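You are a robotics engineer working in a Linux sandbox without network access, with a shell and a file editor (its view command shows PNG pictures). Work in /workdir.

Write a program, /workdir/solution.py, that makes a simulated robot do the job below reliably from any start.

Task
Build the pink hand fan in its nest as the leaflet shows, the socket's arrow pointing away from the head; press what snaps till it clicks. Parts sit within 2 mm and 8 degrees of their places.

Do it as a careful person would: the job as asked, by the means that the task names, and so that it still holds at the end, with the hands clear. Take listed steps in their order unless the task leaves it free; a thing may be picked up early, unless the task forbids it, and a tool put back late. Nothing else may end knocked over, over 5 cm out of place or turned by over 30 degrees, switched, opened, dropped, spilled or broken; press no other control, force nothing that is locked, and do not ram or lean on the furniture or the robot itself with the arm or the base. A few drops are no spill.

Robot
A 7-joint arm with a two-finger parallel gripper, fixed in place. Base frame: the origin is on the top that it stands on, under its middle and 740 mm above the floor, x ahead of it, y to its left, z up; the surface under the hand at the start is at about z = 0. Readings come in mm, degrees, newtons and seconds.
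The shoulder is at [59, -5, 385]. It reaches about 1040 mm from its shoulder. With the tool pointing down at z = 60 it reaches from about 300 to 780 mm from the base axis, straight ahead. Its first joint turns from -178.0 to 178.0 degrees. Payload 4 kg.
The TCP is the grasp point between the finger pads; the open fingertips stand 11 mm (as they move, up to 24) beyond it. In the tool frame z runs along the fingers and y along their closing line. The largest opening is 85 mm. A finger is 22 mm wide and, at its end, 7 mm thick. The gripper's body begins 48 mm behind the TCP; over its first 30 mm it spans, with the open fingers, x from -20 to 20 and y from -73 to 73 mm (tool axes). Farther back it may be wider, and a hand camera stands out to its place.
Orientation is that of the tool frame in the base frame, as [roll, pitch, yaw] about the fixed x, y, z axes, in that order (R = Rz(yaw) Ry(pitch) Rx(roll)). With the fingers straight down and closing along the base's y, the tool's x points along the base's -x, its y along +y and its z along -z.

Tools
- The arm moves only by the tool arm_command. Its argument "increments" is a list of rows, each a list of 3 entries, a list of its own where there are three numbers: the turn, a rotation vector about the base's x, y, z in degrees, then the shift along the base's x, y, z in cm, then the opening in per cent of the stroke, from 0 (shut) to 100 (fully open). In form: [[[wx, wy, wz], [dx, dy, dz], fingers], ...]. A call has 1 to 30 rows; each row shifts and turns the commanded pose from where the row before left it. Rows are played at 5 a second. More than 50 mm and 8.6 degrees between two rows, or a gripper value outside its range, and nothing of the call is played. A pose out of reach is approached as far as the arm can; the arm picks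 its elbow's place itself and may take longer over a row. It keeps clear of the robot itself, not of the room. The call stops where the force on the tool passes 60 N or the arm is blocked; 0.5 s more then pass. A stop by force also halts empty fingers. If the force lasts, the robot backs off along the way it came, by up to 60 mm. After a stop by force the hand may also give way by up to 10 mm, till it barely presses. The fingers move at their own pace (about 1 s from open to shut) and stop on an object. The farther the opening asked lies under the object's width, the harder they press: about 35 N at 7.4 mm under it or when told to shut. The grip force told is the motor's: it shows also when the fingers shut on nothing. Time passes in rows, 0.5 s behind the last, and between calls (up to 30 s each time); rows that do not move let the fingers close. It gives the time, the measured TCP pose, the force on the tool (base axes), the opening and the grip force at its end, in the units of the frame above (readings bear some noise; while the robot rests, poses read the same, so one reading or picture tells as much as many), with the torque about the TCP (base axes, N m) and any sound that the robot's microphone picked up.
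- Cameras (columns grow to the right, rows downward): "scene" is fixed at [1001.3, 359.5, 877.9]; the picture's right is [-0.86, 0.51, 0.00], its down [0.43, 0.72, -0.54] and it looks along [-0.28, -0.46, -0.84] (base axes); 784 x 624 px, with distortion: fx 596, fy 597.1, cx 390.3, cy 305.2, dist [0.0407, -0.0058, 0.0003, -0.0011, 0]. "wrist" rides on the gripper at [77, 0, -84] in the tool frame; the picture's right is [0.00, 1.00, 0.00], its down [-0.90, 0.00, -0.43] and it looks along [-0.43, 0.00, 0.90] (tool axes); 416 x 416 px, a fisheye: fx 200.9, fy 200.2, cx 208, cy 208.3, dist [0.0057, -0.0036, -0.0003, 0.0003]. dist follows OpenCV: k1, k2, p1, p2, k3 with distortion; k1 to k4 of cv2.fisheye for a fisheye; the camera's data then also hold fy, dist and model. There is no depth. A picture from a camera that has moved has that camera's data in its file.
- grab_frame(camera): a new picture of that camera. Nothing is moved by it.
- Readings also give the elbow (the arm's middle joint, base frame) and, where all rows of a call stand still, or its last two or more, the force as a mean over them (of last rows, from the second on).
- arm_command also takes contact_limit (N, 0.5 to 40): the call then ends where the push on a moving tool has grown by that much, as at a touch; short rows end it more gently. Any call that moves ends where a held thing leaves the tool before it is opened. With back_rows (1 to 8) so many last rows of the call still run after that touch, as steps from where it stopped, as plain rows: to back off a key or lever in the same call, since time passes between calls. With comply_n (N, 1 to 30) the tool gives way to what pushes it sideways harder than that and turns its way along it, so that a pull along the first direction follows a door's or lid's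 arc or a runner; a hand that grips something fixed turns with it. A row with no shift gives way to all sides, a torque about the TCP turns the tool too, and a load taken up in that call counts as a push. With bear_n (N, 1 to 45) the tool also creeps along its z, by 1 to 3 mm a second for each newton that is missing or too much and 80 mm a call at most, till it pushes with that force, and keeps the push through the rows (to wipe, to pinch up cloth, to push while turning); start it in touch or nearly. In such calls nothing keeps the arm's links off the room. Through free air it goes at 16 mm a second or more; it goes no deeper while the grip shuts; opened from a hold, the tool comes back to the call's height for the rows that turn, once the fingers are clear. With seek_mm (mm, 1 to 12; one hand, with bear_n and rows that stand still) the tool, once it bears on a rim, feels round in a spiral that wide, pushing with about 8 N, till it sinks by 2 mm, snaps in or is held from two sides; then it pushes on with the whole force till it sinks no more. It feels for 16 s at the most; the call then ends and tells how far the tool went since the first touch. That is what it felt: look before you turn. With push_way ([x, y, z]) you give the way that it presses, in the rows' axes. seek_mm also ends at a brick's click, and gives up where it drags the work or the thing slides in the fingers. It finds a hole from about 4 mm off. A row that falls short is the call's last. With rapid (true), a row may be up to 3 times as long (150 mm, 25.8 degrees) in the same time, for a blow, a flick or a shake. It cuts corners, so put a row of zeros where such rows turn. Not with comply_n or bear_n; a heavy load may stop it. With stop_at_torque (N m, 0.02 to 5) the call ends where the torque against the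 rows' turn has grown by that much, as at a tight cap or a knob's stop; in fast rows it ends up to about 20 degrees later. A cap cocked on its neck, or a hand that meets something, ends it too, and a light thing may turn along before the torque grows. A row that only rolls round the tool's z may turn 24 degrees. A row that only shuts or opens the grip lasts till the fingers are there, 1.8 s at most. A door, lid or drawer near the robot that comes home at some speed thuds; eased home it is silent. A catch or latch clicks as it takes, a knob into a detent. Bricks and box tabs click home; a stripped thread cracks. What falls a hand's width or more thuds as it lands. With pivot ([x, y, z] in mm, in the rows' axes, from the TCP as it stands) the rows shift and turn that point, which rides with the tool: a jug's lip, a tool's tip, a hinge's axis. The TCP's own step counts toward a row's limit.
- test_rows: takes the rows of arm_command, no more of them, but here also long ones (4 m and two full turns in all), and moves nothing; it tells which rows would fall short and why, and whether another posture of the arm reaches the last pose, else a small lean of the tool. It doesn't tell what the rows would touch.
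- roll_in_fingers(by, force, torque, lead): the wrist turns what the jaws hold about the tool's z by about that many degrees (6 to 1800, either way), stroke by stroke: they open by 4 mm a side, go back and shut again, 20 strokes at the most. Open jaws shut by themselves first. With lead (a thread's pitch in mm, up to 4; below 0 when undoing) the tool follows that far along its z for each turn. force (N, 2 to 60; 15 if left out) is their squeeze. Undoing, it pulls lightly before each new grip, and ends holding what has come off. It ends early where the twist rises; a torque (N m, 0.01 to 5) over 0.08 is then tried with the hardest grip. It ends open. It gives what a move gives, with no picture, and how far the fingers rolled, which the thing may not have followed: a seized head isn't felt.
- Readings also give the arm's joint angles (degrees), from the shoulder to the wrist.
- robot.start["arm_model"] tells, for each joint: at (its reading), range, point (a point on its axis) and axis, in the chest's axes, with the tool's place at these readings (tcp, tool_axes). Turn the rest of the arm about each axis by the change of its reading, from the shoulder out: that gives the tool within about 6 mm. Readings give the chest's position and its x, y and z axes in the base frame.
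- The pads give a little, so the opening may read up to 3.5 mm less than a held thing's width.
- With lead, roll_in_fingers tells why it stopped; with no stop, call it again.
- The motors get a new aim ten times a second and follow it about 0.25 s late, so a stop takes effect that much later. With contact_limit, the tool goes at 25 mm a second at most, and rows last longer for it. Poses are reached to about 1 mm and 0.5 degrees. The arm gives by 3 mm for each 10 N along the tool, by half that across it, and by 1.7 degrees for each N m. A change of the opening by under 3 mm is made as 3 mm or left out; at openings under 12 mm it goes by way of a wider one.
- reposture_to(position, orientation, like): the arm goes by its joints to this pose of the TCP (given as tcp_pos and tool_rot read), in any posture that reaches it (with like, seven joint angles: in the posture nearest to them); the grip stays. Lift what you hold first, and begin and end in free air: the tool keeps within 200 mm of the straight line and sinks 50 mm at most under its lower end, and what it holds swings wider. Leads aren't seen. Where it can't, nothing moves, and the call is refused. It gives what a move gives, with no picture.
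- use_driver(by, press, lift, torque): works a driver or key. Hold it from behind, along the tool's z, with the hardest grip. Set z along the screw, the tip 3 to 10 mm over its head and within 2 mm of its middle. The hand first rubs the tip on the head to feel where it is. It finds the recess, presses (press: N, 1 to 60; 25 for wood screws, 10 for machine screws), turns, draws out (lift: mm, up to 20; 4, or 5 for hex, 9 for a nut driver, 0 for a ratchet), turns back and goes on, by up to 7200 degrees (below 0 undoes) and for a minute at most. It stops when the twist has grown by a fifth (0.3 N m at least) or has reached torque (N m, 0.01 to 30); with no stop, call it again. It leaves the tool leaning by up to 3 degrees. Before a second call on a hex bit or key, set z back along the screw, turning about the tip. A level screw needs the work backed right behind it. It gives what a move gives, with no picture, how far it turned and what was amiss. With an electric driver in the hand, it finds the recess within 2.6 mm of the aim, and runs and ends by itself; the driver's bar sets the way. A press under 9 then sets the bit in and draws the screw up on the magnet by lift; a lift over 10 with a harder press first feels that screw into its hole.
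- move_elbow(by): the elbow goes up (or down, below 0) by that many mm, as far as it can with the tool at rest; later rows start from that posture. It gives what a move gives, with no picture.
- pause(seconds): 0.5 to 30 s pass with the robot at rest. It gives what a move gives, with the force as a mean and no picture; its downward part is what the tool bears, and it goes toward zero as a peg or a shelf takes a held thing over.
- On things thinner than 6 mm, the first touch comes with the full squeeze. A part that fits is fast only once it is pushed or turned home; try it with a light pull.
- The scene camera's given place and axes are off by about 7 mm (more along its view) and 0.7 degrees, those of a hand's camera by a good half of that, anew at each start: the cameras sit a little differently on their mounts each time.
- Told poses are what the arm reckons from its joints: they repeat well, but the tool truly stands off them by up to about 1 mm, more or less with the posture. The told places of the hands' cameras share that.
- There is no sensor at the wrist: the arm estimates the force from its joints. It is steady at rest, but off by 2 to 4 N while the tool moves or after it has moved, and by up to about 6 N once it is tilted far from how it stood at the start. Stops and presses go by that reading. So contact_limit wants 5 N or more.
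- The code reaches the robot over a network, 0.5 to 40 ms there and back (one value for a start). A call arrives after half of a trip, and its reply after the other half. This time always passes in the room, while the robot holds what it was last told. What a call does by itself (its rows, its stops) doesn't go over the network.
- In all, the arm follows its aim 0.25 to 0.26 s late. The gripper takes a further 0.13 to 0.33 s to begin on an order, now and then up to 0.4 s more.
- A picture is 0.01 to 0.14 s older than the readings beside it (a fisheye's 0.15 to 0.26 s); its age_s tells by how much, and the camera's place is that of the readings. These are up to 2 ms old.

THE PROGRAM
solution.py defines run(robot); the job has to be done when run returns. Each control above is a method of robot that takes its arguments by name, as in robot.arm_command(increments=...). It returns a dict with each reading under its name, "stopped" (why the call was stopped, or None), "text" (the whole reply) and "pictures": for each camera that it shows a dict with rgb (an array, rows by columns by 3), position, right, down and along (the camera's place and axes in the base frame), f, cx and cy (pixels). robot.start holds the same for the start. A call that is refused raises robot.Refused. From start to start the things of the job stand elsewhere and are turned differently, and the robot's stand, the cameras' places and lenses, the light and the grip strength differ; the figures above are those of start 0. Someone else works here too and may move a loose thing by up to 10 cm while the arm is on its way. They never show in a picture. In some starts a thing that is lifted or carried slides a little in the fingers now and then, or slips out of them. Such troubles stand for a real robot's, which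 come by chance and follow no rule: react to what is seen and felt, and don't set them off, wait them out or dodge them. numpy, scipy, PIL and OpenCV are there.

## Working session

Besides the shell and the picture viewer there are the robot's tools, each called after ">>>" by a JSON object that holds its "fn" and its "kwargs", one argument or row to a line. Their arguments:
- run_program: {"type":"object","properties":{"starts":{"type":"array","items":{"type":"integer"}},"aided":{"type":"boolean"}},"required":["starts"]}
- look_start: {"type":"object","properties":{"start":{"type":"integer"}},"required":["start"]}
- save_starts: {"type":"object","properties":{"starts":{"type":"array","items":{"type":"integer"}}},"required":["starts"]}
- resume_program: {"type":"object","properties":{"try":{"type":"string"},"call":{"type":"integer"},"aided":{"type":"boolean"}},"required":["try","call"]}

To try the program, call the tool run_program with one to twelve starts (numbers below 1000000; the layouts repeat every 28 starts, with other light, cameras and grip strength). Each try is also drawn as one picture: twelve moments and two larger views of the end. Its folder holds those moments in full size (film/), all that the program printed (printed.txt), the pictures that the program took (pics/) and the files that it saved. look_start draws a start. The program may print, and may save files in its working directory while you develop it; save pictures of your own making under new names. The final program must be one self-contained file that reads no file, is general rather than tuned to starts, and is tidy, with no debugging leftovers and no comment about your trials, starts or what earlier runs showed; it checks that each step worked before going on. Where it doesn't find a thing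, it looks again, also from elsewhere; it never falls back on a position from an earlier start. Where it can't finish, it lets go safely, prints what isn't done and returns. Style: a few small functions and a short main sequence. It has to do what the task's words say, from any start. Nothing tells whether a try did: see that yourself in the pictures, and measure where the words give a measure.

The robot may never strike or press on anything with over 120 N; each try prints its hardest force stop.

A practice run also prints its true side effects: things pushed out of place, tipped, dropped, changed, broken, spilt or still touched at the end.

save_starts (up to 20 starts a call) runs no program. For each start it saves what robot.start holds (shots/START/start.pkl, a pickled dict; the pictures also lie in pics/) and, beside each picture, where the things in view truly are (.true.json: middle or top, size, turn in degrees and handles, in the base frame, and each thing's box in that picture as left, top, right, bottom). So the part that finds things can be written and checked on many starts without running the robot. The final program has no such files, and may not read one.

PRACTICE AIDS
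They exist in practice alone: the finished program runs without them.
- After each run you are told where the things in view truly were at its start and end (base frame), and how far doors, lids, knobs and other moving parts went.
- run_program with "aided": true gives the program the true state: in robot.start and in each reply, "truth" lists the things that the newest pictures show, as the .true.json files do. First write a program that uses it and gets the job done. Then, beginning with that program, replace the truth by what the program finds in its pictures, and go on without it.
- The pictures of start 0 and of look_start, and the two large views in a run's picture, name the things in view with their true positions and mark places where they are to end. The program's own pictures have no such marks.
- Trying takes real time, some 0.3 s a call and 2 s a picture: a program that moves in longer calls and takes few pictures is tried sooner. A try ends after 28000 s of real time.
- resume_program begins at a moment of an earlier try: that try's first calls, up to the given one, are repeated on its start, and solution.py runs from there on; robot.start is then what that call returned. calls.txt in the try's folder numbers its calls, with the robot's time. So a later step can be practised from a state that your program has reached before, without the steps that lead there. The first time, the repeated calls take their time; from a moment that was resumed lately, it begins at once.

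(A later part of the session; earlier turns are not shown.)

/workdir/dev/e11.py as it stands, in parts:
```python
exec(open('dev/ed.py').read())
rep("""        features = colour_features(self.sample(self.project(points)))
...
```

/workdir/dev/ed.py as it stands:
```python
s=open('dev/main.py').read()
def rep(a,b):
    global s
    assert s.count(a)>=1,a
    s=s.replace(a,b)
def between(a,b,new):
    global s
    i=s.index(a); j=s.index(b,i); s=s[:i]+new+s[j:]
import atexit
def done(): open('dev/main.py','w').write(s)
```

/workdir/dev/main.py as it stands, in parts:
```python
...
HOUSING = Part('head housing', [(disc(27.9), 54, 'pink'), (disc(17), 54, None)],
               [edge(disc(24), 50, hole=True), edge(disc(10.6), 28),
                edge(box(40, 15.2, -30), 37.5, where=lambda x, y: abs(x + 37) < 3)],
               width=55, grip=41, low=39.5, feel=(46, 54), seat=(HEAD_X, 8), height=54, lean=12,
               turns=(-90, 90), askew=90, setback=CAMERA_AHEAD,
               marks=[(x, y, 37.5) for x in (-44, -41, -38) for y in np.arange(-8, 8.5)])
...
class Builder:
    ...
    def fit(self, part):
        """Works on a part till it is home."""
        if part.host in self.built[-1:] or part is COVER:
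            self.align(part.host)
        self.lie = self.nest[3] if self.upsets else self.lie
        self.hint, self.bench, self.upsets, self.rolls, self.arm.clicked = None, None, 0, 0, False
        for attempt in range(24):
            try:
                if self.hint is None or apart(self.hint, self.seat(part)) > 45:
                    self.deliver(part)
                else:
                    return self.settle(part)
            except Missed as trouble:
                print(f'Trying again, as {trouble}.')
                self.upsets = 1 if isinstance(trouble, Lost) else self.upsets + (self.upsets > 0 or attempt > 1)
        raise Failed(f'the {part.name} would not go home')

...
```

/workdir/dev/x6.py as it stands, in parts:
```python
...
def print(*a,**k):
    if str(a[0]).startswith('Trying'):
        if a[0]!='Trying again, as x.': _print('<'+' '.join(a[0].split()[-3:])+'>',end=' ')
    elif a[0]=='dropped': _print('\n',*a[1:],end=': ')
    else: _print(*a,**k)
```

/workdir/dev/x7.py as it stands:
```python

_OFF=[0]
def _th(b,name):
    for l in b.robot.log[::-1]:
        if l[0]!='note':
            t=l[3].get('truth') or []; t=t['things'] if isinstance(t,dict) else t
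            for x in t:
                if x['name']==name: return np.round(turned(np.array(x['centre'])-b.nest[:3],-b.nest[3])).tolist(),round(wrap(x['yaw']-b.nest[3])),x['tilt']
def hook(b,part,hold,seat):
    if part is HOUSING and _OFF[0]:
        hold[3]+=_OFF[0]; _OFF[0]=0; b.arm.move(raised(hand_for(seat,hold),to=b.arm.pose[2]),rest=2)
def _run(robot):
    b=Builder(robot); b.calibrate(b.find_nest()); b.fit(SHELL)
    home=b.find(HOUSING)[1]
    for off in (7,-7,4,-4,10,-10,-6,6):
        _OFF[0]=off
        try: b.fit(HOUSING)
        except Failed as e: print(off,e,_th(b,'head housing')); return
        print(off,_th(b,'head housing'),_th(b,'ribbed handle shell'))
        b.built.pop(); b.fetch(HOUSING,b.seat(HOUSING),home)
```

>>> {"fn": "run_program", "kwargs": {
  "starts": [53,60,55],
  "aided": true
}}

```text
start 53: the program ran to its end; ended at 840 s after 347 calls; force stops 0; side effects: none; picture: runs/041_start53/film.png
truly, at the start (base frame, mm): ribbed handle shell middle [676.0, -368.0, 11.0], turned 87.0 degrees; charging socket block middle [671.0, -478.0, 14.0], turned 87.0 degrees; fan battery cell middle [512.0, -193.0, 12.0], turned 90.0 degrees; switch board middle [611.0, -319.0, 10.0], turned 87.0 degrees; head housing middle [628.0, 111.0, 31.0], turned 85.0 degrees; small motor middle [650.0, 203.0, 19.0], turned 85.0 degrees; front grille middle [497.0, 109.0, 8.0], turned 85.0 degrees; cell clip middle [607.0, -389.0, 11.0], turned 87.0 degrees; button cap middle [604.0, -459.0, 10.0], turned 87.0 degrees; loose impeller middle [584.0, 196.0, 12.0], turned 85.0 degrees; display cap middle [562.0, 106.0, 8.0], turned 85.0 degrees; front ring middle [502.0, 199.0, 9.0], turned 85.0 degrees; handle cover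 middle [542.0, -386.0, 13.0], turned 87.0 degrees; head parts tray middle [566.0, 148.0, 7.0], turned 85.0 degrees; hand fan leaflet middle [308.0, -206.0, 133.0], turned 83.0 degrees; boxed wrist strap middle [284.0, 196.0, 14.0], turned 90.0 degrees
truly, at the end (base frame, mm): ribbed handle shell middle [615.0, -163.0, 32.0], turned 90.0 degrees; charging socket block middle [671.0, -478.0, 14.0], turned 87.0 degrees; fan battery cell middle [512.0, -193.0, 12.0], turned 90.0 degrees; switch board middle [611.0, -319.0, 10.0], turned 87.0 degrees; head housing middle [628.0, 111.0, 31.0], turned 85.0 degrees; small motor middle [651.0, 204.0, 19.0], turned 85.0 degrees; front grille middle [497.0, 109.0, 8.0], turned 85.0 degrees; cell clip middle [607.0, -389.0, 11.0], turned 87.0 degrees; button cap middle [604.0, -459.0, 10.0], turned 87.0 degrees; loose impeller middle [585.0, 196.0, 12.0], turned 85.0 degrees; display cap middle [562.0, 106.0, 8.0], turned 85.0 degrees; front ring middle [502.0, 199.0, 9.0], turned 85.0 degrees; handle cover middle [542.0, -386.0, 13.0], turned 87.0 degrees; head parts tray middle [566.0, 148.0, 7.0], turned 85.0 degrees; boxed wrist strap middle [284.0, 196.0, 14.0], turned 90.0 degrees; boxed wrist strap middle [286.0, 247.0, 14.0], turned 89.0 degrees
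Trying again, as the head housing stuck above its seat.
Trying again, as the head housing stuck above its seat.
7 ([88.0, -1.0, 35.0], 0, 0) ([0.0, -1.0, 32.0], 0, 0)
Trying again, as the head housing stuck above its seat.
-7 ([87.0, -1.0, 35.0], -1, 0) ([0.0, -1.0, 32.0], 0, 0)
Trying again, as the head housing stuck above its seat.
Trying again, as the head housing stuck above its seat.
4 ([87.0, -1.0, 35.0], -1, 0) ([0.0, -1.0, 32.0], 0, 0)
Trying again, as the head housing stuck above its seat.
-4 ([87.0, -2.0, 35.0], 0, 0) ([0.0, -1.0, 32.0], 0, 0)
Trying again, as the head housing stuck above its seat.
10 ([87.0, -2.0, 35.0], 0, 0) ([0.0, -1.0, 32.0], 0, 0)
Trying again, as the head housing stuck above its seat.
-10 ([86.0, -1.0, 35.0], 1, 0) ([0.0, -1.0, 32.0], 0, 0)
-6 ([87.0, -2.0, 35.0], 1, 0) ([0.0, -1.0, 32.0], 0, 0)
Trying again, as the head housing stuck above its seat.
6 ([87.0, -1.0, 35.0], -1, 0) ([0.0, -1.0, 32.0], 0, 0)

start 60: the program ran to its end; ended at 784 s after 336 calls; force stops 0; side effects: none; picture: runs/041_start60/film.png
truly, at the start (base frame, mm): ribbed handle shell middle [703.0, -137.0, 11.0], turned -173.0 degrees; charging socket block middle [812.0, -123.0, 14.0], turned -173.0 degrees; fan battery cell middle [463.0, -392.0, 9.0], turned 160.0 degrees; switch board middle [667.0, -210.0, 10.0], turned -173.0 degrees; head housing middle [228.0, -192.0, 31.0], turned -156.0 degrees; small motor middle [135.0, -216.0, 19.0], turned -156.0 degrees; front grille middle [291.0, -306.0, 8.0], turned -156.0 degrees; cell clip middle [736.0, -201.0, 11.0], turned -173.0 degrees; button cap middle [806.0, -193.0, 10.0], turned -173.0 degrees; loose impeller middle [173.0, -271.0, 12.0], turned -156.0 degrees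; display cap middle [263.0, -247.0, 8.0], turned -156.0 degrees; front ring middle [210.0, -345.0, 9.0], turned -156.0 degrees; handle cover middle [744.0, -266.0, 13.0], turned -173.0 degrees; handle parts tray middle [736.0, -199.0, 7.0], turned -173.0 degrees
truly, at the end (base frame, mm): charging socket block middle [812.0, -123.0, 14.0], turned -173.0 degrees; fan battery cell middle [463.0, -392.0, 9.0], turned 160.0 degrees; head housing middle [228.0, -192.0, 31.0], turned -156.0 degrees; small motor middle [135.0, -216.0, 19.0], turned -156.0 degrees; front grille middle [291.0, -306.0, 8.0], turned -156.0 degrees; loose impeller middle [173.0, -271.0, 12.0], turned -156.0 degrees; display cap middle [263.0, -247.0, 8.0], turned -156.0 degrees; front ring middle [210.0, -345.0, 9.0], turned -156.0 degrees; handle cover middle [744.0, -266.0, 13.0], turned -173.0 degrees; head parts tray middle [224.0, -265.0, 7.0], turned -156.0 degrees; boxed wrist strap middle [154.0, -566.0, 14.0], turned -180.0 degrees; boxed wrist strap middle [103.0, -564.0, 14.0], turned 179.0 degrees; hand fan leaflet middle [451.0, -531.0, 133.0], turned 179.0 degrees; boxed wrist strap middle [51.0, -564.0, 14.0], turned 178.0 degrees; boxed wrist strap middle [-2.0, -565.0, 14.0], turned 179.0 degrees
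Trying again, as the head housing stuck above its seat.
7 ([87.0, -0.0, 35.0], 0, 0) ([0.0, -0.0, 32.0], 0, 0)
Trying again, as the head housing stuck above its seat.
-7 ([87.0, -0.0, 35.0], 0, 0) ([0.0, -0.0, 32.0], 0, 0)
Trying again, as the head housing stuck above its seat.
4 ([87.0, -0.0, 35.0], 1, 0) ([0.0, -0.0, 32.0], 0, 0)
Trying again, as the head housing stuck above its seat.
-4 ([88.0, 1.0, 35.0], -1, 0) ([0.0, 1.0, 32.0], 0, 0)
Trying again, as the head housing stuck above its seat.
10 ([86.0, -0.0, 35.0], 0, 0) ([0.0, -0.0, 32.0], 0, 0)
Trying again, as the head housing stuck above its seat.
-10 ([87.0, -0.0, 35.0], 0, 0) ([0.0, -0.0, 32.0], 0, 0)
Trying again, as the head housing stuck above its seat.
-6 ([86.0, 1.0, 35.0], 0, 0) ([0.0, -0.0, 32.0], 0, 0)
Trying again, as the head housing stuck above its seat.
6 ([86.0, -0.0, 35.0], 1, 0) ([0.0, -0.0, 32.0], 0, 0)

start 55: the program ran to its end; ended at 748 s after 307 calls; force stops 0; side effects: none; picture: runs/041_start55/film.png
truly, at the start (base frame, mm): ribbed handle shell middle [615.0, -319.0, 11.0], turned 88.0 degrees; charging socket block middle [612.0, -429.0, 14.0], turned 88.0 degrees; fan battery cell middle [512.0, -143.0, 12.0], turned 90.0 degrees; switch board middle [549.0, -272.0, 10.0], turned 88.0 degrees; head housing middle [711.0, 205.0, 31.0], turned 113.0 degrees; small motor middle [688.0, 298.0, 19.0], turned 113.0 degrees; front grille middle [596.0, 143.0, 8.0], turned 113.0 degrees; cell clip middle [546.0, -342.0, 11.0], turned 88.0 degrees; button cap middle [544.0, -412.0, 10.0], turned 88.0 degrees; loose impeller middle [633.0, 261.0, 12.0], turned 113.0 degrees; display cap middle [655.0, 170.0, 8.0], turned 113.0 degrees; front ring middle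 [558.0, 225.0, 9.0], turned 113.0 degrees; handle cover middle [482.0, -340.0, 13.0], turned 88.0 degrees; hand fan leaflet middle [315.0, -32.0, 133.0], turned 90.0 degrees; boxed wrist strap middle [284.0, 246.0, 14.0], turned 90.0 degrees; head parts tray middle [638.0, 209.0, 7.0], turned 113.0 degrees
truly, at the end (base frame, mm): ribbed handle shell middle [615.0, -113.0, 32.0], turned 90.0 degrees; charging socket block middle [612.0, -429.0, 14.0], turned 88.0 degrees; fan battery cell middle [512.0, -143.0, 12.0], turned 90.0 degrees; switch board middle [549.0, -272.0, 10.0], turned 88.0 degrees; head housing middle [712.0, 204.0, 31.0], turned 113.0 degrees; small motor middle [688.0, 298.0, 19.0], turned 113.0 degrees; front grille middle [596.0, 143.0, 8.0], turned 113.0 degrees; cell clip middle [546.0, -342.0, 11.0], turned 88.0 degrees; button cap middle [544.0, -412.0, 10.0], turned 88.0 degrees; loose impeller middle [633.0, 261.0, 12.0], turned 113.0 degrees; display cap middle [655.0, 170.0, 8.0], turned 113.0 degrees; front ring middle [558.0, 225.0, 9.0], turned 113.0 degrees; handle cover middle [482.0, -340.0, 13.0], turned 88.0 degrees; head parts tray middle [638.0, 210.0, 7.0], turned 113.0 degrees; boxed wrist strap middle [284.0, 246.0, 14.0], turned 90.0 degrees; boxed wrist strap middle [286.0, 297.0, 14.0], turned 89.0 degrees
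Trying again, as the head housing stuck above its seat.
7 ([89.0, -0.0, 35.0], 0, 0) ([2.0, 0.0, 32.0], 0, 0)
Trying again, as the head housing stuck above its seat.
-7 ([88.0, 1.0, 35.0], 0, 0) ([2.0, 0.0, 32.0], 0, 0)
4 ([89.0, 1.0, 35.0], 1, 0) ([2.0, 0.0, 32.0], 0, 0)
-4 ([88.0, 1.0, 35.0], -1, 0) ([2.0, 0.0, 32.0], 0, 0)
Trying again, as the head housing stuck above its seat.
10 ([89.0, -0.0, 35.0], 0, 0) ([2.0, 0.0, 32.0], 0, 0)
Trying again, as the head housing stuck above its seat.
-10 ([89.0, 1.0, 35.0], -1, 0) ([2.0, 0.0, 32.0], 0, 0)
Trying again, as the head housing stuck above its seat.
-6 ([88.0, 1.0, 35.0], 0, 0) ([2.0, 0.0, 32.0], 0, 0)
Trying again, as the head housing stuck above its seat.
6 ([88.0, 1.0, 35.0], 0, 0) ([2.0, 0.0, 32.0], 0, 0)
```

```bash
cd /workdir && cat dev/x7.py > dev/x8.py && cat >> dev/x8.py <<'EOF'
_ins=Builder.insert; _F=[0]; _hook=hook
def hook(b,part,hold,seat):
    _F[0]=part is HOUSING and _OFF[0]; _hook(b,part,hold,seat)
def insert(b,part,hand):
    ok=_ins(b,part,hand)
    return ok or bool(_F[0])
Builder.insert=insert
_set=Builder.settle
def settle(b,part):
    if part is HOUSING: print('  left',_th(b,'head housing'))
    return _set(b,part)
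Builder.settle=settle
EOF
cat dev/main.py dev/dbg.py dev/x8.py > solution.py
```

```text
(no output)
```

>>> {"fn": "run_program", "kwargs": {
  "starts": [53,60],
  "aided": true
}}

```text
start 53: the program ran to its end; ended at 777 s after 337 calls; force stops 0; side effects: none; picture: runs/042_start53/film.png
truly, at the start (base frame, mm): ribbed handle shell middle [676.0, -368.0, 11.0], turned 87.0 degrees; charging socket block middle [671.0, -478.0, 14.0], turned 87.0 degrees; fan battery cell middle [512.0, -193.0, 12.0], turned 90.0 degrees; switch board middle [611.0, -319.0, 10.0], turned 87.0 degrees; head housing middle [628.0, 111.0, 31.0], turned 85.0 degrees; small motor middle [650.0, 203.0, 19.0], turned 85.0 degrees; front grille middle [497.0, 109.0, 8.0], turned 85.0 degrees; cell clip middle [607.0, -389.0, 11.0], turned 87.0 degrees; button cap middle [604.0, -459.0, 10.0], turned 87.0 degrees; loose impeller middle [584.0, 196.0, 12.0], turned 85.0 degrees; display cap middle [562.0, 106.0, 8.0], turned 85.0 degrees; front ring middle [502.0, 199.0, 9.0], turned 85.0 degrees; handle cover middle [542.0, -386.0, 13.0], turned 87.0 degrees; head parts tray middle [566.0, 148.0, 7.0], turned 85.0 degrees; hand fan leaflet middle [308.0, -206.0, 133.0], turned 83.0 degrees; boxed wrist strap middle [284.0, 196.0, 14.0], turned 90.0 degrees
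truly, at the end (base frame, mm): ribbed handle shell middle [615.0, -163.0, 32.0], turned 90.0 degrees; charging socket block middle [671.0, -478.0, 14.0], turned 87.0 degrees; fan battery cell middle [512.0, -193.0, 12.0], turned 90.0 degrees; switch board middle [611.0, -319.0, 10.0], turned 87.0 degrees; head housing middle [628.0, 110.0, 31.0], turned 87.0 degrees; small motor middle [651.0, 204.0, 19.0], turned 85.0 degrees; front grille middle [497.0, 109.0, 8.0], turned 85.0 degrees; cell clip middle [607.0, -389.0, 11.0], turned 87.0 degrees; button cap middle [604.0, -459.0, 10.0], turned 87.0 degrees; loose impeller middle [585.0, 196.0, 12.0], turned 85.0 degrees; display cap middle [562.0, 106.0, 8.0], turned 85.0 degrees; front ring middle [502.0, 199.0, 9.0], turned 85.0 degrees; handle cover middle [542.0, -386.0, 13.0], turned 87.0 degrees; head parts tray middle [566.0, 148.0, 7.0], turned 85.0 degrees; boxed wrist strap middle [284.0, 196.0, 14.0], turned 90.0 degrees; boxed wrist strap middle [286.0, 247.0, 14.0], turned 89.0 degrees
  left ([88.0, -0.0, 39.0], 5, 8)
Trying again, as the head housing was not in its place.
  left ([88.0, -0.0, 35.0], 0, 0)
7 ([87.0, -0.0, 35.0], 0, 0) ([0.0, -0.0, 32.0], 0, 0)
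  left ([89.0, 2.0, 39.0], -14, 8)
Trying again, as the head housing was not in its place.
Trying again, as the head housing stuck above its seat.
  left ([87.0, -0.0, 35.0], -1, 0)
-7 ([87.0, -0.0, 35.0], -1, 0) ([0.0, -0.0, 32.0], 0, 0)
  left ([86.0, -0.0, 35.0], -2, 0)
4 ([86.0, -0.0, 35.0], -2, 0) ([0.0, -0.0, 32.0], 0, 0)
  left ([86.0, -0.0, 35.0], 1, 0)
-4 ([86.0, -0.0, 35.0], 1, 0) ([0.0, -0.0, 32.0], 0, 0)
  left ([86.0, -0.0, 35.0], 0, 0)
10 ([86.0, -0.0, 35.0], -1, 0) ([0.0, -0.0, 32.0], 0, 0)
  left ([89.0, -0.0, 39.0], -8, 8)
Trying again, as the head housing was not in its place.
  left ([87.0, -1.0, 35.0], 0, 0)
-10 ([87.0, -1.0, 35.0], 0, 0) ([0.0, -0.0, 32.0], 0, 0)
  left ([89.0, 1.0, 39.0], -9, 8)
Trying again, as the head housing was not in its place.
  left ([86.0, -0.0, 35.0], -1, 0)
-6 ([86.0, -0.0, 35.0], -1, 0) ([0.0, -0.0, 32.0], 0, 0)
  left ([86.0, -0.0, 35.0], 1, 0)
6 ([86.0, -0.0, 35.0], 1, 0) ([0.0, -0.0, 32.0], 0, 0)

start 60: the program ran to its end; ended at 770 s after 350 calls; force stops 0; side effects: none; picture: runs/042_start60/film.png
truly, at the start (base frame, mm): ribbed handle shell middle [703.0, -137.0, 11.0], turned -173.0 degrees; charging socket block middle [812.0, -123.0, 14.0], turned -173.0 degrees; fan battery cell middle [463.0, -392.0, 9.0], turned 160.0 degrees; switch board middle [667.0, -210.0, 10.0], turned -173.0 degrees; head housing middle [228.0, -192.0, 31.0], turned -156.0 degrees; small motor middle [135.0, -216.0, 19.0], turned -156.0 degrees; front grille middle [291.0, -306.0, 8.0], turned -156.0 degrees; cell clip middle [736.0, -201.0, 11.0], turned -173.0 degrees; button cap middle [806.0, -193.0, 10.0], turned -173.0 degrees; loose impeller middle [173.0, -271.0, 12.0], turned -156.0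 degrees; display cap middle [263.0, -247.0, 8.0], turned -156.0 degrees; front ring middle [210.0, -345.0, 9.0], turned -156.0 degrees; handle cover middle [744.0, -266.0, 13.0], turned -173.0 degrees; handle parts tray middle [736.0, -199.0, 7.0], turned -173.0 degrees
truly, at the end (base frame, mm): charging socket block middle [812.0, -123.0, 14.0], turned -173.0 degrees; fan battery cell middle [463.0, -392.0, 9.0], turned 160.0 degrees; head housing middle [227.0, -192.0, 31.0], turned -156.0 degrees; small motor middle [135.0, -216.0, 19.0], turned -156.0 degrees; front grille middle [291.0, -306.0, 8.0], turned -156.0 degrees; loose impeller middle [173.0, -271.0, 12.0], turned -156.0 degrees; display cap middle [263.0, -247.0, 8.0], turned -156.0 degrees; front ring middle [210.0, -345.0, 9.0], turned -156.0 degrees; handle cover middle [744.0, -266.0, 13.0], turned -173.0 degrees; head parts tray middle [224.0, -264.0, 7.0], turned -156.0 degrees; boxed wrist strap middle [154.0, -566.0, 14.0], turned -180.0 degrees; boxed wrist strap middle [103.0, -564.0, 14.0], turned 179.0 degrees; hand fan leaflet middle [451.0, -531.0, 133.0], turned 179.0 degrees; boxed wrist strap middle [51.0, -564.0, 14.0], turned 178.0 degrees; boxed wrist strap middle [-2.0, -565.0, 14.0], turned 179.0 degrees
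  left ([89.0, -1.0, 39.0], 7, 8)
Trying again, as the head housing was not in its place.
  left ([86.0, -0.0, 35.0], 0, 0)
7 ([86.0, -0.0, 35.0], 0, 0) ([0.0, -0.0, 32.0], 0, 0)
  left ([89.0, 1.0, 39.0], -9, 8)
Trying again, as the head housing was not in its place.
  left ([88.0, -0.0, 35.0], -1, 0)
-7 ([88.0, -0.0, 35.0], 0, 0) ([0.0, -0.0, 32.0], 0, 0)
  left ([86.0, -0.0, 35.0], 2, 0)
4 ([86.0, -0.0, 35.0], 2, 0) ([0.0, -0.0, 32.0], 0, 0)
  left ([86.0, -0.0, 35.0], -2, 0)
-4 ([86.0, -0.0, 35.0], -2, 0) ([0.0, 1.0, 32.0], 0, 0)
  left ([89.0, -2.0, 39.0], 10, 8)
Trying again, as the head housing was not in its place.
  left ([86.0, -0.0, 35.0], 0, 0)
10 ([87.0, -0.0, 35.0], 0, 0) ([0.0, -0.0, 32.0], 0, 0)
  left ([89.0, 2.0, 39.0], -12, 8)
Trying again, as the head housing was not in its place.
  left ([86.0, -0.0, 35.0], 0, 0)
-10 ([87.0, -0.0, 35.0], 0, 0) ([0.0, -0.0, 32.0], 0, 0)
  left ([88.0, -0.0, 39.0], -3, 8)
Trying again, as the head housing was not in its place.
  left ([87.0, 1.0, 35.0], 0, 0)
-6 ([87.0, 1.0, 35.0], 0, 0) ([0.0, -0.0, 32.0], 0, 0)
  left ([87.0, -0.0, 35.0], 0, 0)
6 ([87.0, -0.0, 35.0], 0, 0) ([0.0, -0.0, 32.0], 0, 0)
```

```bash
cd /workdir && cat > dev/e12.py <<'EOF'
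exec(open('dev/ed.py').read())
rep("        for attempt in range(24):\n","        misses = 0\n        for _ in range(24):\n")
rep("""                self.upsets = 1 if isinstance(trouble, Lost) else self.upsets + (self.upsets > 0 or attempt > 1)""",
"""                misses += 1
                self.upsets = 1 if isinstance(trouble, Lost) else self.upsets + (self.upsets > 0 or misses > 2)""")
done()
EOF
python3 dev/e12.py && cat dev/main.py dev/dbg.py > solution.py; cat dev/fin.py; cat dev/summ.py
```

```text
exec(open('dev/ds.py').read())
import collections
Z=dict(zip(STEPS,[31.6,36.6,35.6,40,39.8,47.2,35,40.5,48.6,62,65,63.3,42]))
T=collections.defaultdict(list)
for run in sorted(glob.glob(f'runs/{sys.argv[1]}*')):
    if not os.path.exists(run+'/log.pkl'): continue
    L=load(run+'/log.pkl'); t=things([l for l in L if l[0]=='arm_command'][-1][3])
    if 'is built' not in open(run+'/printed.txt').read(): continue
    sh=t[NAMES[SHELL]]; ny=round(sh['yaw']/45)*45
    o=np.array(sh['centre'][:2]+[0],float)
    out=[]
    for p in STEPS:
        x=t.get(NAMES[p])
        if not x: continue
        d=turned(np.array(x['centre'])-o,-ny)-[p.seat[0]-10*(p is HOUSING),0,Z[p]]
        T[p.name].append([*d,wrap(x['yaw']-ny,180),x['tilt']])
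for k,v in T.items():
    v=np.array(v); print(k.ljust(14),'mean',np.round(v.mean(0),1),'min',np.round(v.min(0),1),'max',np.round(v.max(0),1))
print('cell tilt',sorted(np.array(T['battery cell'])[:,4]))
import sys,pickle,glob,re,numpy as np
sys.path.insert(0,'dev')
for d in sorted(glob.glob(f'runs/{sys.argv[1]}*')):
    try: L=open(d+'/log.txt').read().split('\n')
    except Exception as e: print(d,'no log'); continue
    out=[]
    for l in L:
        w=l.split()
        if len(w)<2: continue
        nums=[float(x) for x in re.findall(r'-?\d+\.\d+',l)]
        k=w[1]; show=False
        if k in('STOP','REACH','lost','odd'): show=True
        if k=='HEARD' and 'snap' not in l: show=True
        if k=='fit' and nums[0]<.56: show=True
        if k=='match' and nums[0]<.55: show=True
        if k=='touch' and nums[2]>2.3: show=True
        if k=='push' and (nums[2]>1.4 or 'False' in l): show=True
        if k=='check' and (max(abs(nums[0])-(2 if 'block' in l else 0),abs(nums[1]))>1.6 or nums[-1]<.5): show=True
        if k=='grasp' and abs(nums[2])>(3 if 'ring' in l else 1.6): show=True
        if k=='pressed' and abs(nums[0])>1.0: show=True
        if k=='calibrated' and nums[-1]<.93: show=True
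        if show: out.append(l.strip())
    n=sum(' grasp ' in l for l in L); print('==',d,'grasps',n,L[-2],open(d+'/printed.txt').read().strip()[:70]); print('\n'.join('   '+o for o in out[:int(sys.argv[2]) if len(sys.argv)>2 else 14]))
```

>>> {"fn": "run_program", "kwargs": {
  "starts": [41,46,61,53,17,65,66,67,68,69],
  "aided": true
}}

```text
start 41: the program ran to its end; ended at 436 s after 222 calls; force stops 0; side effects: none; picture: runs/043_start41/film.png
truly, at the start (base frame, mm): ribbed handle shell middle [704.0, -220.0, 11.0], turned 92.0 degrees; charging socket block middle [708.0, -330.0, 14.0], turned 92.0 degrees; fan battery cell middle [562.0, -43.0, 12.0], turned 90.0 degrees; switch board middle [635.0, -177.0, 10.0], turned 92.0 degrees; head housing middle [706.0, 249.0, 31.0], turned 72.0 degrees; small motor middle [749.0, 334.0, 19.0], turned 72.0 degrees; front grille middle [578.0, 278.0, 8.0], turned 72.0 degrees; cell clip middle [637.0, -247.0, 11.0], turned 92.0 degrees; button cap middle [640.0, -317.0, 10.0], turned 92.0 degrees; loose impeller middle [683.0, 342.0, 12.0], turned 72.0 degrees; display cap middle [640.0, 259.0, 8.0], turned 72.0 degrees; front ring middle [603.0, 364.0, 9.0], turned 72.0 degrees; handle cover middle [572.0, -250.0, 13.0], turned 92.0 degrees; hand fan leaflet middle [383.0, 15.0, 133.0], turned 89.0 degrees
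truly, at the end (base frame, mm): ribbed handle shell middle [665.0, -13.0, 32.0], turned 90.0 degrees; head housing middle [665.0, 74.0, 35.0], turned 90.0 degrees; front grille middle [665.0, 84.0, 62.0], turned 90.0 degrees; button cap middle [665.0, 21.0, 47.0], turned 91.0 degrees; loose impeller middle [665.0, 84.0, 49.0], turned 90.0 degrees; display cap middle [665.0, 84.0, 65.0], turned 90.0 degrees; front ring middle [665.0, 84.0, 63.0], turned 89.0 degrees; handle cover middle [665.0, -13.0, 42.0], turned 90.0 degrees; hand fan leaflet middle [383.0, 15.0, 133.0], turned 89.0 degrees; handle parts tray middle [640.0, -247.0, 7.0], turned 92.0 degrees; head parts tray middle [654.0, 300.0, 7.0], turned 72.0 degrees
The fan is built.

start 46: the program ran to its end; ended at 542 s after 280 calls; force stops 0; side effects: none; picture: runs/043_start46/film.png
truly, at the start (base frame, mm): ribbed handle shell middle [699.0, -370.0, 11.0], turned 92.0 degrees; charging socket block middle [703.0, -480.0, 14.0], turned 92.0 degrees; fan battery cell middle [568.0, -101.0, 9.0], turned 102.0 degrees; switch board middle [630.0, -327.0, 10.0], turned 92.0 degrees; head housing middle [703.0, 95.0, 31.0], turned 60.0 degrees; small motor middle [763.0, 170.0, 19.0], turned 60.0 degrees; front grille middle [584.0, 149.0, 8.0], turned 60.0 degrees; cell clip middle [632.0, -397.0, 11.0], turned 92.0 degrees; button cap middle [634.0, -467.0, 10.0], turned 92.0 degrees; loose impeller middle [700.0, 191.0, 12.0], turned 60.0 degrees; display cap middle [642.0, 118.0, 8.0], turned 60.0 degrees; front ring middle [626.0, 228.0, 9.0], turned 60.0 degrees; handle cover middle [567.0, -399.0, 13.0], turned 92.0 degrees; hand fan leaflet middle [363.0,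 -93.0, 133.0], turned 95.0 degrees; head parts tray middle [663.0, 156.0, 7.0], turned 60.0 degrees; boxed wrist strap middle [334.0, 196.0, 14.0], turned 90.0 degrees
truly, at the end (base frame, mm): ribbed handle shell middle [665.0, -163.0, 32.0], turned 90.0 degrees; head housing middle [665.0, -76.0, 35.0], turned 91.0 degrees; front grille middle [664.0, -67.0, 62.0], turned 91.0 degrees; button cap middle [665.0, -129.0, 47.0], turned 90.0 degrees; loose impeller middle [664.0, -66.0, 49.0], turned 91.0 degrees; display cap middle [664.0, -67.0, 66.0], turned 69.0 degrees; front ring middle [664.0, -67.0, 63.0], turned 87.0 degrees; handle cover middle [665.0, -163.0, 42.0], turned 90.0 degrees; handle parts tray middle [635.0, -397.0, 7.0], turned 92.0 degrees; hand fan leaflet middle [363.0, -93.0, 133.0], turned 95.0 degrees; head parts tray middle [663.0, 156.0, 7.0], turned 60.0 degrees
Trying again, as the battery cell was lost on its way.
Trying again, as the battery cell was not in its place.
Trying again, as the display cap could not be gripped.
The fan is built.

start 61: the program ran to its end; ended at 399 s after 209 calls; force stops 0; side effects: none; picture: runs/043_start61/film.png
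truly, at the start (base frame, mm): ribbed handle shell middle [683.0, -316.0, 11.0], turned 89.0 degrees; charging socket block middle [682.0, -426.0, 14.0], turned 89.0 degrees; fan battery cell middle [505.0, -94.0, 9.0], turned 87.0 degrees; switch board middle [615.0, -271.0, 10.0], turned 89.0 degrees; head housing middle [672.0, 157.0, 31.0], turned 89.0 degrees; small motor middle [688.0, 252.0, 19.0], turned 89.0 degrees; front grille middle [541.0, 147.0, 8.0], turned 89.0 degrees; cell clip middle [614.0, -341.0, 11.0], turned 89.0 degrees; button cap middle [614.0, -411.0, 10.0], turned 89.0 degrees; loose impeller middle [623.0, 240.0, 12.0], turned 89.0 degrees; display cap middle [606.0, 148.0, 8.0], turned 89.0 degrees; front ring middle [540.0, 237.0, 9.0], turned 89.0 degrees; handle cover middle [549.0, -340.0, 13.0], turned 89.0 degrees; hand fan leaflet middle [366.0, -81.0, 133.0], turned 91.0 degrees
truly, at the end (base frame, mm): ribbed handle shell middle [665.0, -113.0, 32.0], turned 90.0 degrees; head housing middle [665.0, -26.0, 35.0], turned 90.0 degrees; front grille middle [666.0, -16.0, 62.0], turned 90.0 degrees; button cap middle [665.0, -78.0, 47.0], turned 91.0 degrees; loose impeller middle [665.0, -16.0, 49.0], turned 89.0 degrees; display cap middle [666.0, -16.0, 65.0], turned 89.0 degrees; front ring middle [665.0, -16.0, 63.0], turned 89.0 degrees; handle cover middle [665.0, -113.0, 42.0], turned 90.0 degrees; handle parts tray middle [617.0, -341.0, 7.0], turned 89.0 degrees; hand fan leaflet middle [366.0, -81.0, 133.0], turned 91.0 degrees; head parts tray middle [607.0, 191.0, 7.0], turned 89.0 degrees
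The fan is built.

start 53: the program ran to its end; ended at 389 s after 210 calls; force stops 0; side effects: none; picture: runs/043_start53/film.png
truly, at the start (base frame, mm): ribbed handle shell middle [676.0, -368.0, 11.0], turned 87.0 degrees; charging socket block middle [671.0, -478.0, 14.0], turned 87.0 degrees; fan battery cell middle [512.0, -193.0, 12.0], turned 90.0 degrees; switch board middle [611.0, -319.0, 10.0], turned 87.0 degrees; head housing middle [628.0, 111.0, 31.0], turned 85.0 degrees; small motor middle [650.0, 203.0, 19.0], turned 85.0 degrees; front grille middle [497.0, 109.0, 8.0], turned 85.0 degrees; cell clip middle [607.0, -389.0, 11.0], turned 87.0 degrees; button cap middle [604.0, -459.0, 10.0], turned 87.0 degrees; loose impeller middle [584.0, 196.0, 12.0], turned 85.0 degrees; display cap middle [562.0, 106.0, 8.0], turned 85.0 degrees; front ring middle [502.0, 199.0, 9.0], turned 85.0 degrees; handle cover middle [542.0, -386.0, 13.0], turned 87.0 degrees; head parts tray middle [566.0, 148.0, 7.0], turned 85.0 degrees; hand fan leaflet middle [308.0, -206.0, 133.0], turned 83.0 degrees; boxed wrist strap middle [284.0, 196.0, 14.0], turned 90.0 degrees
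truly, at the end (base frame, mm): ribbed handle shell middle [615.0, -163.0, 32.0], turned 90.0 degrees; head housing middle [615.0, -76.0, 35.0], turned 90.0 degrees; front grille middle [615.0, -67.0, 62.0], turned 90.0 degrees; button cap middle [615.0, -129.0, 47.0], turned 90.0 degrees; loose impeller middle [615.0, -66.0, 49.0], turned 90.0 degrees; display cap middle [615.0, -67.0, 65.0], turned 90.0 degrees; front ring middle [615.0, -66.0, 63.0], turned 90.0 degrees; handle cover middle [615.0, -163.0, 42.0], turned 90.0 degrees; handle parts tray middle [610.0, -389.0, 7.0], turned 87.0 degrees; hand fan leaflet middle [308.0, -206.0, 133.0], turned 83.0 degrees; head parts tray middle [566.0, 148.0, 7.0], turned 85.0 degrees
The fan is built.

start 17: the program ran to its end; ended at 440 s after 234 calls; force stops 0; side effects: none; picture: runs/043_start17/film.png
truly, at the start (base frame, mm): ribbed handle shell middle [722.0, -367.0, 11.0], turned 88.0 degrees; charging socket block middle [718.0, -477.0, 14.0], turned 88.0 degrees; fan battery cell middle [578.0, -142.0, 9.0], turned 69.0 degrees; switch board middle [656.0, -319.0, 10.0], turned 88.0 degrees; head housing middle [762.0, 102.0, 31.0], turned 98.0 degrees; small motor middle [763.0, 198.0, 19.0], turned 98.0 degrees; front grille middle [635.0, 71.0, 8.0], turned 98.0 degrees; cell clip middle [653.0, -389.0, 11.0], turned 88.0 degrees; button cap middle [650.0, -459.0, 10.0], turned 88.0 degrees; loose impeller middle [700.0, 176.0, 12.0], turned 98.0 degrees; display cap middle [699.0, 82.0, 8.0], turned 98.0 degrees; front ring middle [619.0, 159.0, 9.0], turned 98.0 degrees; handle cover middle [588.0, -386.0, 13.0], turned 88.0 degrees; boxed wrist strap middle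 [384.0, 196.0, 14.0], turned 90.0 degrees; hand fan leaflet middle [386.0, -88.0, 133.0], turned 87.0 degrees; boxed wrist strap middle [386.0, 247.0, 14.0], turned 89.0 degrees
truly, at the end (base frame, mm): ribbed handle shell middle [715.0, -163.0, 32.0], turned 90.0 degrees; head housing middle [715.0, -77.0, 35.0], turned 90.0 degrees; front grille middle [716.0, -68.0, 62.0], turned 90.0 degrees; button cap middle [716.0, -129.0, 47.0], turned 89.0 degrees; loose impeller middle [715.0, -67.0, 49.0], turned 90.0 degrees; display cap middle [716.0, -68.0, 65.0], turned 89.0 degrees; front ring middle [715.0, -67.0, 63.0], turned 90.0 degrees; handle cover middle [715.0, -163.0, 42.0], turned 90.0 degrees; handle parts tray middle [656.0, -389.0, 7.0], turned 88.0 degrees; hand fan leaflet middle [386.0, -88.0, 133.0], turned 87.0 degrees; head parts tray middle [693.0, 125.0, 7.0], turned 98.0 degrees
The fan is built.

start 65: the program ran to its end; ended at 417 s after 224 calls; force stops 0; side effects: none; picture: runs/043_start65/film.png
truly, at the start (base frame, mm): ribbed handle shell middle [653.0, 274.0, 11.0], turned 136.0 degrees; charging socket block middle [732.0, 198.0, 14.0], turned 136.0 degrees; fan battery cell middle [334.0, 320.0, 9.0], turned 122.0 degrees; switch board middle [573.0, 256.0, 10.0], turned 136.0 degrees; head housing middle [405.0, 642.0, 31.0], turned 122.0 degrees; small motor middle [368.0, 730.0, 19.0], turned 122.0 degrees; front grille middle [302.0, 562.0, 8.0], turned 122.0 degrees; cell clip middle [624.0, 208.0, 11.0], turned 136.0 degrees; button cap middle [674.0, 160.0, 10.0], turned 136.0 degrees; loose impeller middle [319.0, 684.0, 12.0], turned 122.0 degrees; display cap middle [356.0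, 598.0, 8.0], turned 122.0 degrees; front ring middle [251.0, 636.0, 9.0], turned 122.0 degrees; handle cover middle [579.0, 161.0, 13.0], turned 136.0 degrees; boxed wrist strap middle [-8.0, 410.0, 14.0], turned 135.0 degrees; boxed wrist strap middle [-43.0, 447.0, 14.0], turned 134.0 degrees; hand fan leaflet middle [213.0, 193.0, 133.0], turned 132.0 degrees
truly, at the end (base frame, mm): ribbed handle shell middle [480.0, 390.0, 32.0], turned 135.0 degrees; head housing middle [418.0, 452.0, 35.0], turned 134.0 degrees; front grille middle [413.0, 459.0, 62.0], turned 134.0 degrees; button cap middle [456.0, 415.0, 47.0], turned 135.0 degrees; loose impeller middle [412.0, 459.0, 49.0], turned 132.0 degrees; display cap middle [413.0, 459.0, 65.0], turned 134.0 degrees; front ring middle [412.0, 458.0, 63.0], turned 134.0 degrees; handle cover middle [480.0, 390.0, 42.0], turned 135.0 degrees; handle parts tray middle [626.0, 210.0, 7.0], turned 136.0 degrees; hand fan leaflet middle [213.0, 193.0, 133.0], turned 132.0 degrees; head parts tray middle [333.0, 635.0, 7.0], turned 122.0 degrees
The fan is built.

start 66: the program ran to its end; ended at 400 s after 211 calls; force stops 0; side effects: none; picture: runs/043_start66/film.png
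truly, at the start (base frame, mm): ribbed handle shell middle [633.0, -228.0, 11.0], turned 89.0 degrees; charging socket block middle [630.0, -338.0, 14.0], turned 89.0 degrees; fan battery cell middle [465.0, -28.0, 9.0], turned 83.0 degrees; switch board middle [566.0, -182.0, 10.0], turned 89.0 degrees; head housing middle [684.0, 220.0, 31.0], turned 76.0 degrees; small motor middle [721.0, 308.0, 19.0], turned 76.0 degrees; front grille middle [555.0, 239.0, 8.0], turned 76.0 degrees; cell clip middle [564.0, -252.0, 11.0], turned 89.0 degrees; button cap middle [563.0, -322.0, 10.0], turned 89.0 degrees; loose impeller middle [655.0, 311.0, 12.0], turned 76.0 degrees; display cap middle [618.0, 225.0, 8.0], turned 76.0 degrees; front ring middle [574.0, 327.0, 9.0], turned 76.0 degrees; handle cover middle [499.0, -250.0, 13.0], turned 89.0 degrees; hand fan leaflet middle [304.0, 24.0, 133.0], turned 84.0 degrees; boxed wrist strap middle [284.0, 346.0, 14.0], turned 90.0 degrees; boxed wrist strap middle [286.0, 397.0, 14.0], turned 89.0 degrees
truly, at the end (base frame, mm): ribbed handle shell middle [615.0, -13.0, 32.0], turned 90.0 degrees; head housing middle [615.0, 74.0, 35.0], turned 89.0 degrees; front grille middle [615.0, 82.0, 62.0], turned 87.0 degrees; button cap middle [614.0, 21.0, 47.0], turned 90.0 degrees; loose impeller middle [615.0, 83.0, 49.0], turned 87.0 degrees; display cap middle [615.0, 82.0, 65.0], turned 89.0 degrees; front ring middle [615.0, 83.0, 63.0], turned 89.0 degrees; handle cover middle [615.0, -13.0, 42.0], turned 90.0 degrees; handle parts tray middle [567.0, -252.0, 7.0], turned 89.0 degrees; hand fan leaflet middle [304.0, 24.0, 133.0], turned 84.0 degrees; head parts tray middle [629.0, 267.0, 7.0], turned 76.0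 degrees
The fan is built.

start 67: the program ran to its end; ended at 420 s after 221 calls; force stops 0; side effects: none; picture: runs/043_start67/film.png
truly, at the start (base frame, mm): ribbed handle shell middle [718.0, -269.0, 11.0], turned 90.0 degrees; charging socket block middle [719.0, -379.0, 14.0], turned 90.0 degrees; fan battery cell middle [559.0, 21.0, 9.0], turned 114.0 degrees; switch board middle [650.0, -224.0, 10.0], turned 90.0 degrees; head housing middle [765.0, 208.0, 31.0], turned 112.0 degrees; small motor middle [743.0, 301.0, 19.0], turned 112.0 degrees; front grille middle [649.0, 148.0, 8.0], turned 112.0 degrees; cell clip middle [650.0, -294.0, 11.0], turned 90.0 degrees; button cap middle [651.0, -364.0, 10.0], turned 90.0 degrees; loose impeller middle [688.0, 265.0, 12.0], turned 112.0 degrees; display cap middle [708.0, 174.0, 8.0], turned 112.0 degrees; front ring middle [612.0, 230.0, 9.0], turned 112.0 degrees; handle cover middle [585.0, -294.0, 13.0], turned 90.0 degrees; handle parts tray middle [653.0, -294.0, 7.0], turned 90.0 degrees; hand fan leaflet middle [407.0, 41.0, 133.0], turned 88.0 degrees
truly, at the end (base frame, mm): ribbed handle shell middle [715.0, -63.0, 32.0], turned 90.0 degrees; head housing middle [715.0, 24.0, 35.0], turned 90.0 degrees; front grille middle [716.0, 34.0, 62.0], turned 90.0 degrees; button cap middle [716.0, -29.0, 47.0], turned 90.0 degrees; loose impeller middle [715.0, 34.0, 49.0], turned 89.0 degrees; display cap middle [716.0, 34.0, 65.0], turned 90.0 degrees; front ring middle [715.0, 34.0, 63.0], turned 90.0 degrees; handle cover middle [715.0, -63.0, 42.0], turned 90.0 degrees; handle parts tray middle [653.0, -294.0, 7.0], turned 90.0 degrees; hand fan leaflet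 middle [407.0, 41.0, 133.0], turned 88.0 degrees; head parts tray middle [692.0, 214.0, 7.0], turned 112.0 degrees
The fan is built.

start 68: the program ran to its end; ended at 426 s after 222 calls; force stops 0; side effects: none; picture: runs/043_start68/film.png
truly, at the start (base frame, mm): ribbed handle shell middle [738.0, -272.0, 11.0], turned 83.0 degrees; charging socket block middle [726.0, -381.0, 14.0], turned 83.0 degrees; fan battery cell middle [564.0, -44.0, 9.0], turned 73.0 degrees; switch board middle [676.0, -219.0, 10.0], turned 83.0 degrees; head housing middle [771.0, 242.0, 31.0], turned 99.0 degrees; small motor middle [770.0, 338.0, 19.0], turned 99.0 degrees; front grille middle [644.0, 208.0, 8.0], turned 99.0 degrees; cell clip middle [668.0, -289.0, 11.0], turned 83.0 degrees; button cap middle [660.0, -358.0, 10.0], turned 83.0 degrees; loose impeller middle [708.0, 314.0, 12.0], turned 99.0 degrees; display cap middle [708.0, 221.0, 8.0], turned 99.0 degrees; front ring middle [627.0, 297.0, 9.0], turned 99.0 degrees; handle cover middle [603.0, -281.0, 13.0], turned 83.0 degrees; hand fan leaflet middle [414.0, -61.0, 133.0], turned 86.0 degrees; handle parts tray middle [671.0, -289.0, 7.0], turned 83.0 degrees
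truly, at the end (base frame, mm): ribbed handle shell middle [715.0, -63.0, 32.0], turned 90.0 degrees; head housing middle [715.0, 24.0, 35.0], turned 89.0 degrees; front grille middle [716.0, 33.0, 62.0], turned 90.0 degrees; button cap middle [715.0, -29.0, 47.0], turned 90.0 degrees; loose impeller middle [715.0, 34.0, 49.0], turned 89.0 degrees; display cap middle [717.0, 33.0, 66.0], turned 91.0 degrees; front ring middle [715.0, 33.0, 63.0], turned 89.0 degrees; handle cover middle [715.0, -63.0, 42.0], turned 90.0 degrees; handle parts tray middle [671.0, -289.0, 7.0], turned 83.0 degrees; hand fan leaflet middle [414.0, -61.0, 133.0], turned 86.0 degrees; head parts tray middle [701.0, 264.0, 7.0], turned 99.0 degrees
The fan is built.

start 69: the program ran to its end; ended at 444 s after 232 calls; force stops 0; side effects: none; picture: runs/043_start69/film.png
truly, at the start (base frame, mm): ribbed handle shell middle [704.0, -220.0, 11.0], turned 92.0 degrees; charging socket block middle [708.0, -330.0, 14.0], turned 92.0 degrees; fan battery cell middle [562.0, -43.0, 12.0], turned 90.0 degrees; switch board middle [635.0, -177.0, 10.0], turned 92.0 degrees; head housing middle [706.0, 249.0, 31.0], turned 72.0 degrees; small motor middle [749.0, 334.0, 19.0], turned 72.0 degrees; front grille middle [578.0, 278.0, 8.0], turned 72.0 degrees; cell clip middle [637.0, -247.0, 11.0], turned 92.0 degrees; button cap middle [640.0, -317.0, 10.0], turned 92.0 degrees; loose impeller middle [683.0, 342.0, 12.0], turned 72.0 degrees; display cap middle [640.0, 259.0, 8.0], turned 72.0 degrees; front ring middle [603.0, 364.0, 9.0], turned 72.0 degrees; handle cover middle [572.0, -250.0, 13.0], turned 92.0 degrees; hand fan leaflet middle [383.0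, 15.0, 133.0], turned 89.0 degrees; handle parts tray middle [640.0, -247.0, 7.0], turned 92.0 degrees
truly, at the end (base frame, mm): ribbed handle shell middle [665.0, -13.0, 32.0], turned 90.0 degrees; head housing middle [665.0, 73.0, 35.0], turned 90.0 degrees; front grille middle [665.0, 83.0, 62.0], turned 90.0 degrees; button cap middle [664.0, 21.0, 47.0], turned 90.0 degrees; loose impeller middle [665.0, 83.0, 49.0], turned 90.0 degrees; display cap middle [665.0, 83.0, 65.0], turned 90.0 degrees; front ring middle [665.0, 83.0, 63.0], turned 92.0 degrees; handle cover middle [665.0, -13.0, 42.0], turned 90.0 degrees; hand fan leaflet middle [383.0, 15.0, 133.0], turned 89.0 degrees; handle parts tray middle [640.0, -247.0, 7.0], turned 92.0 degrees; head parts tray middle [654.0, 300.0, 7.0], turned 72.0 degrees
Trying again, as the front ring was lost on its way.
The fan is built.
```

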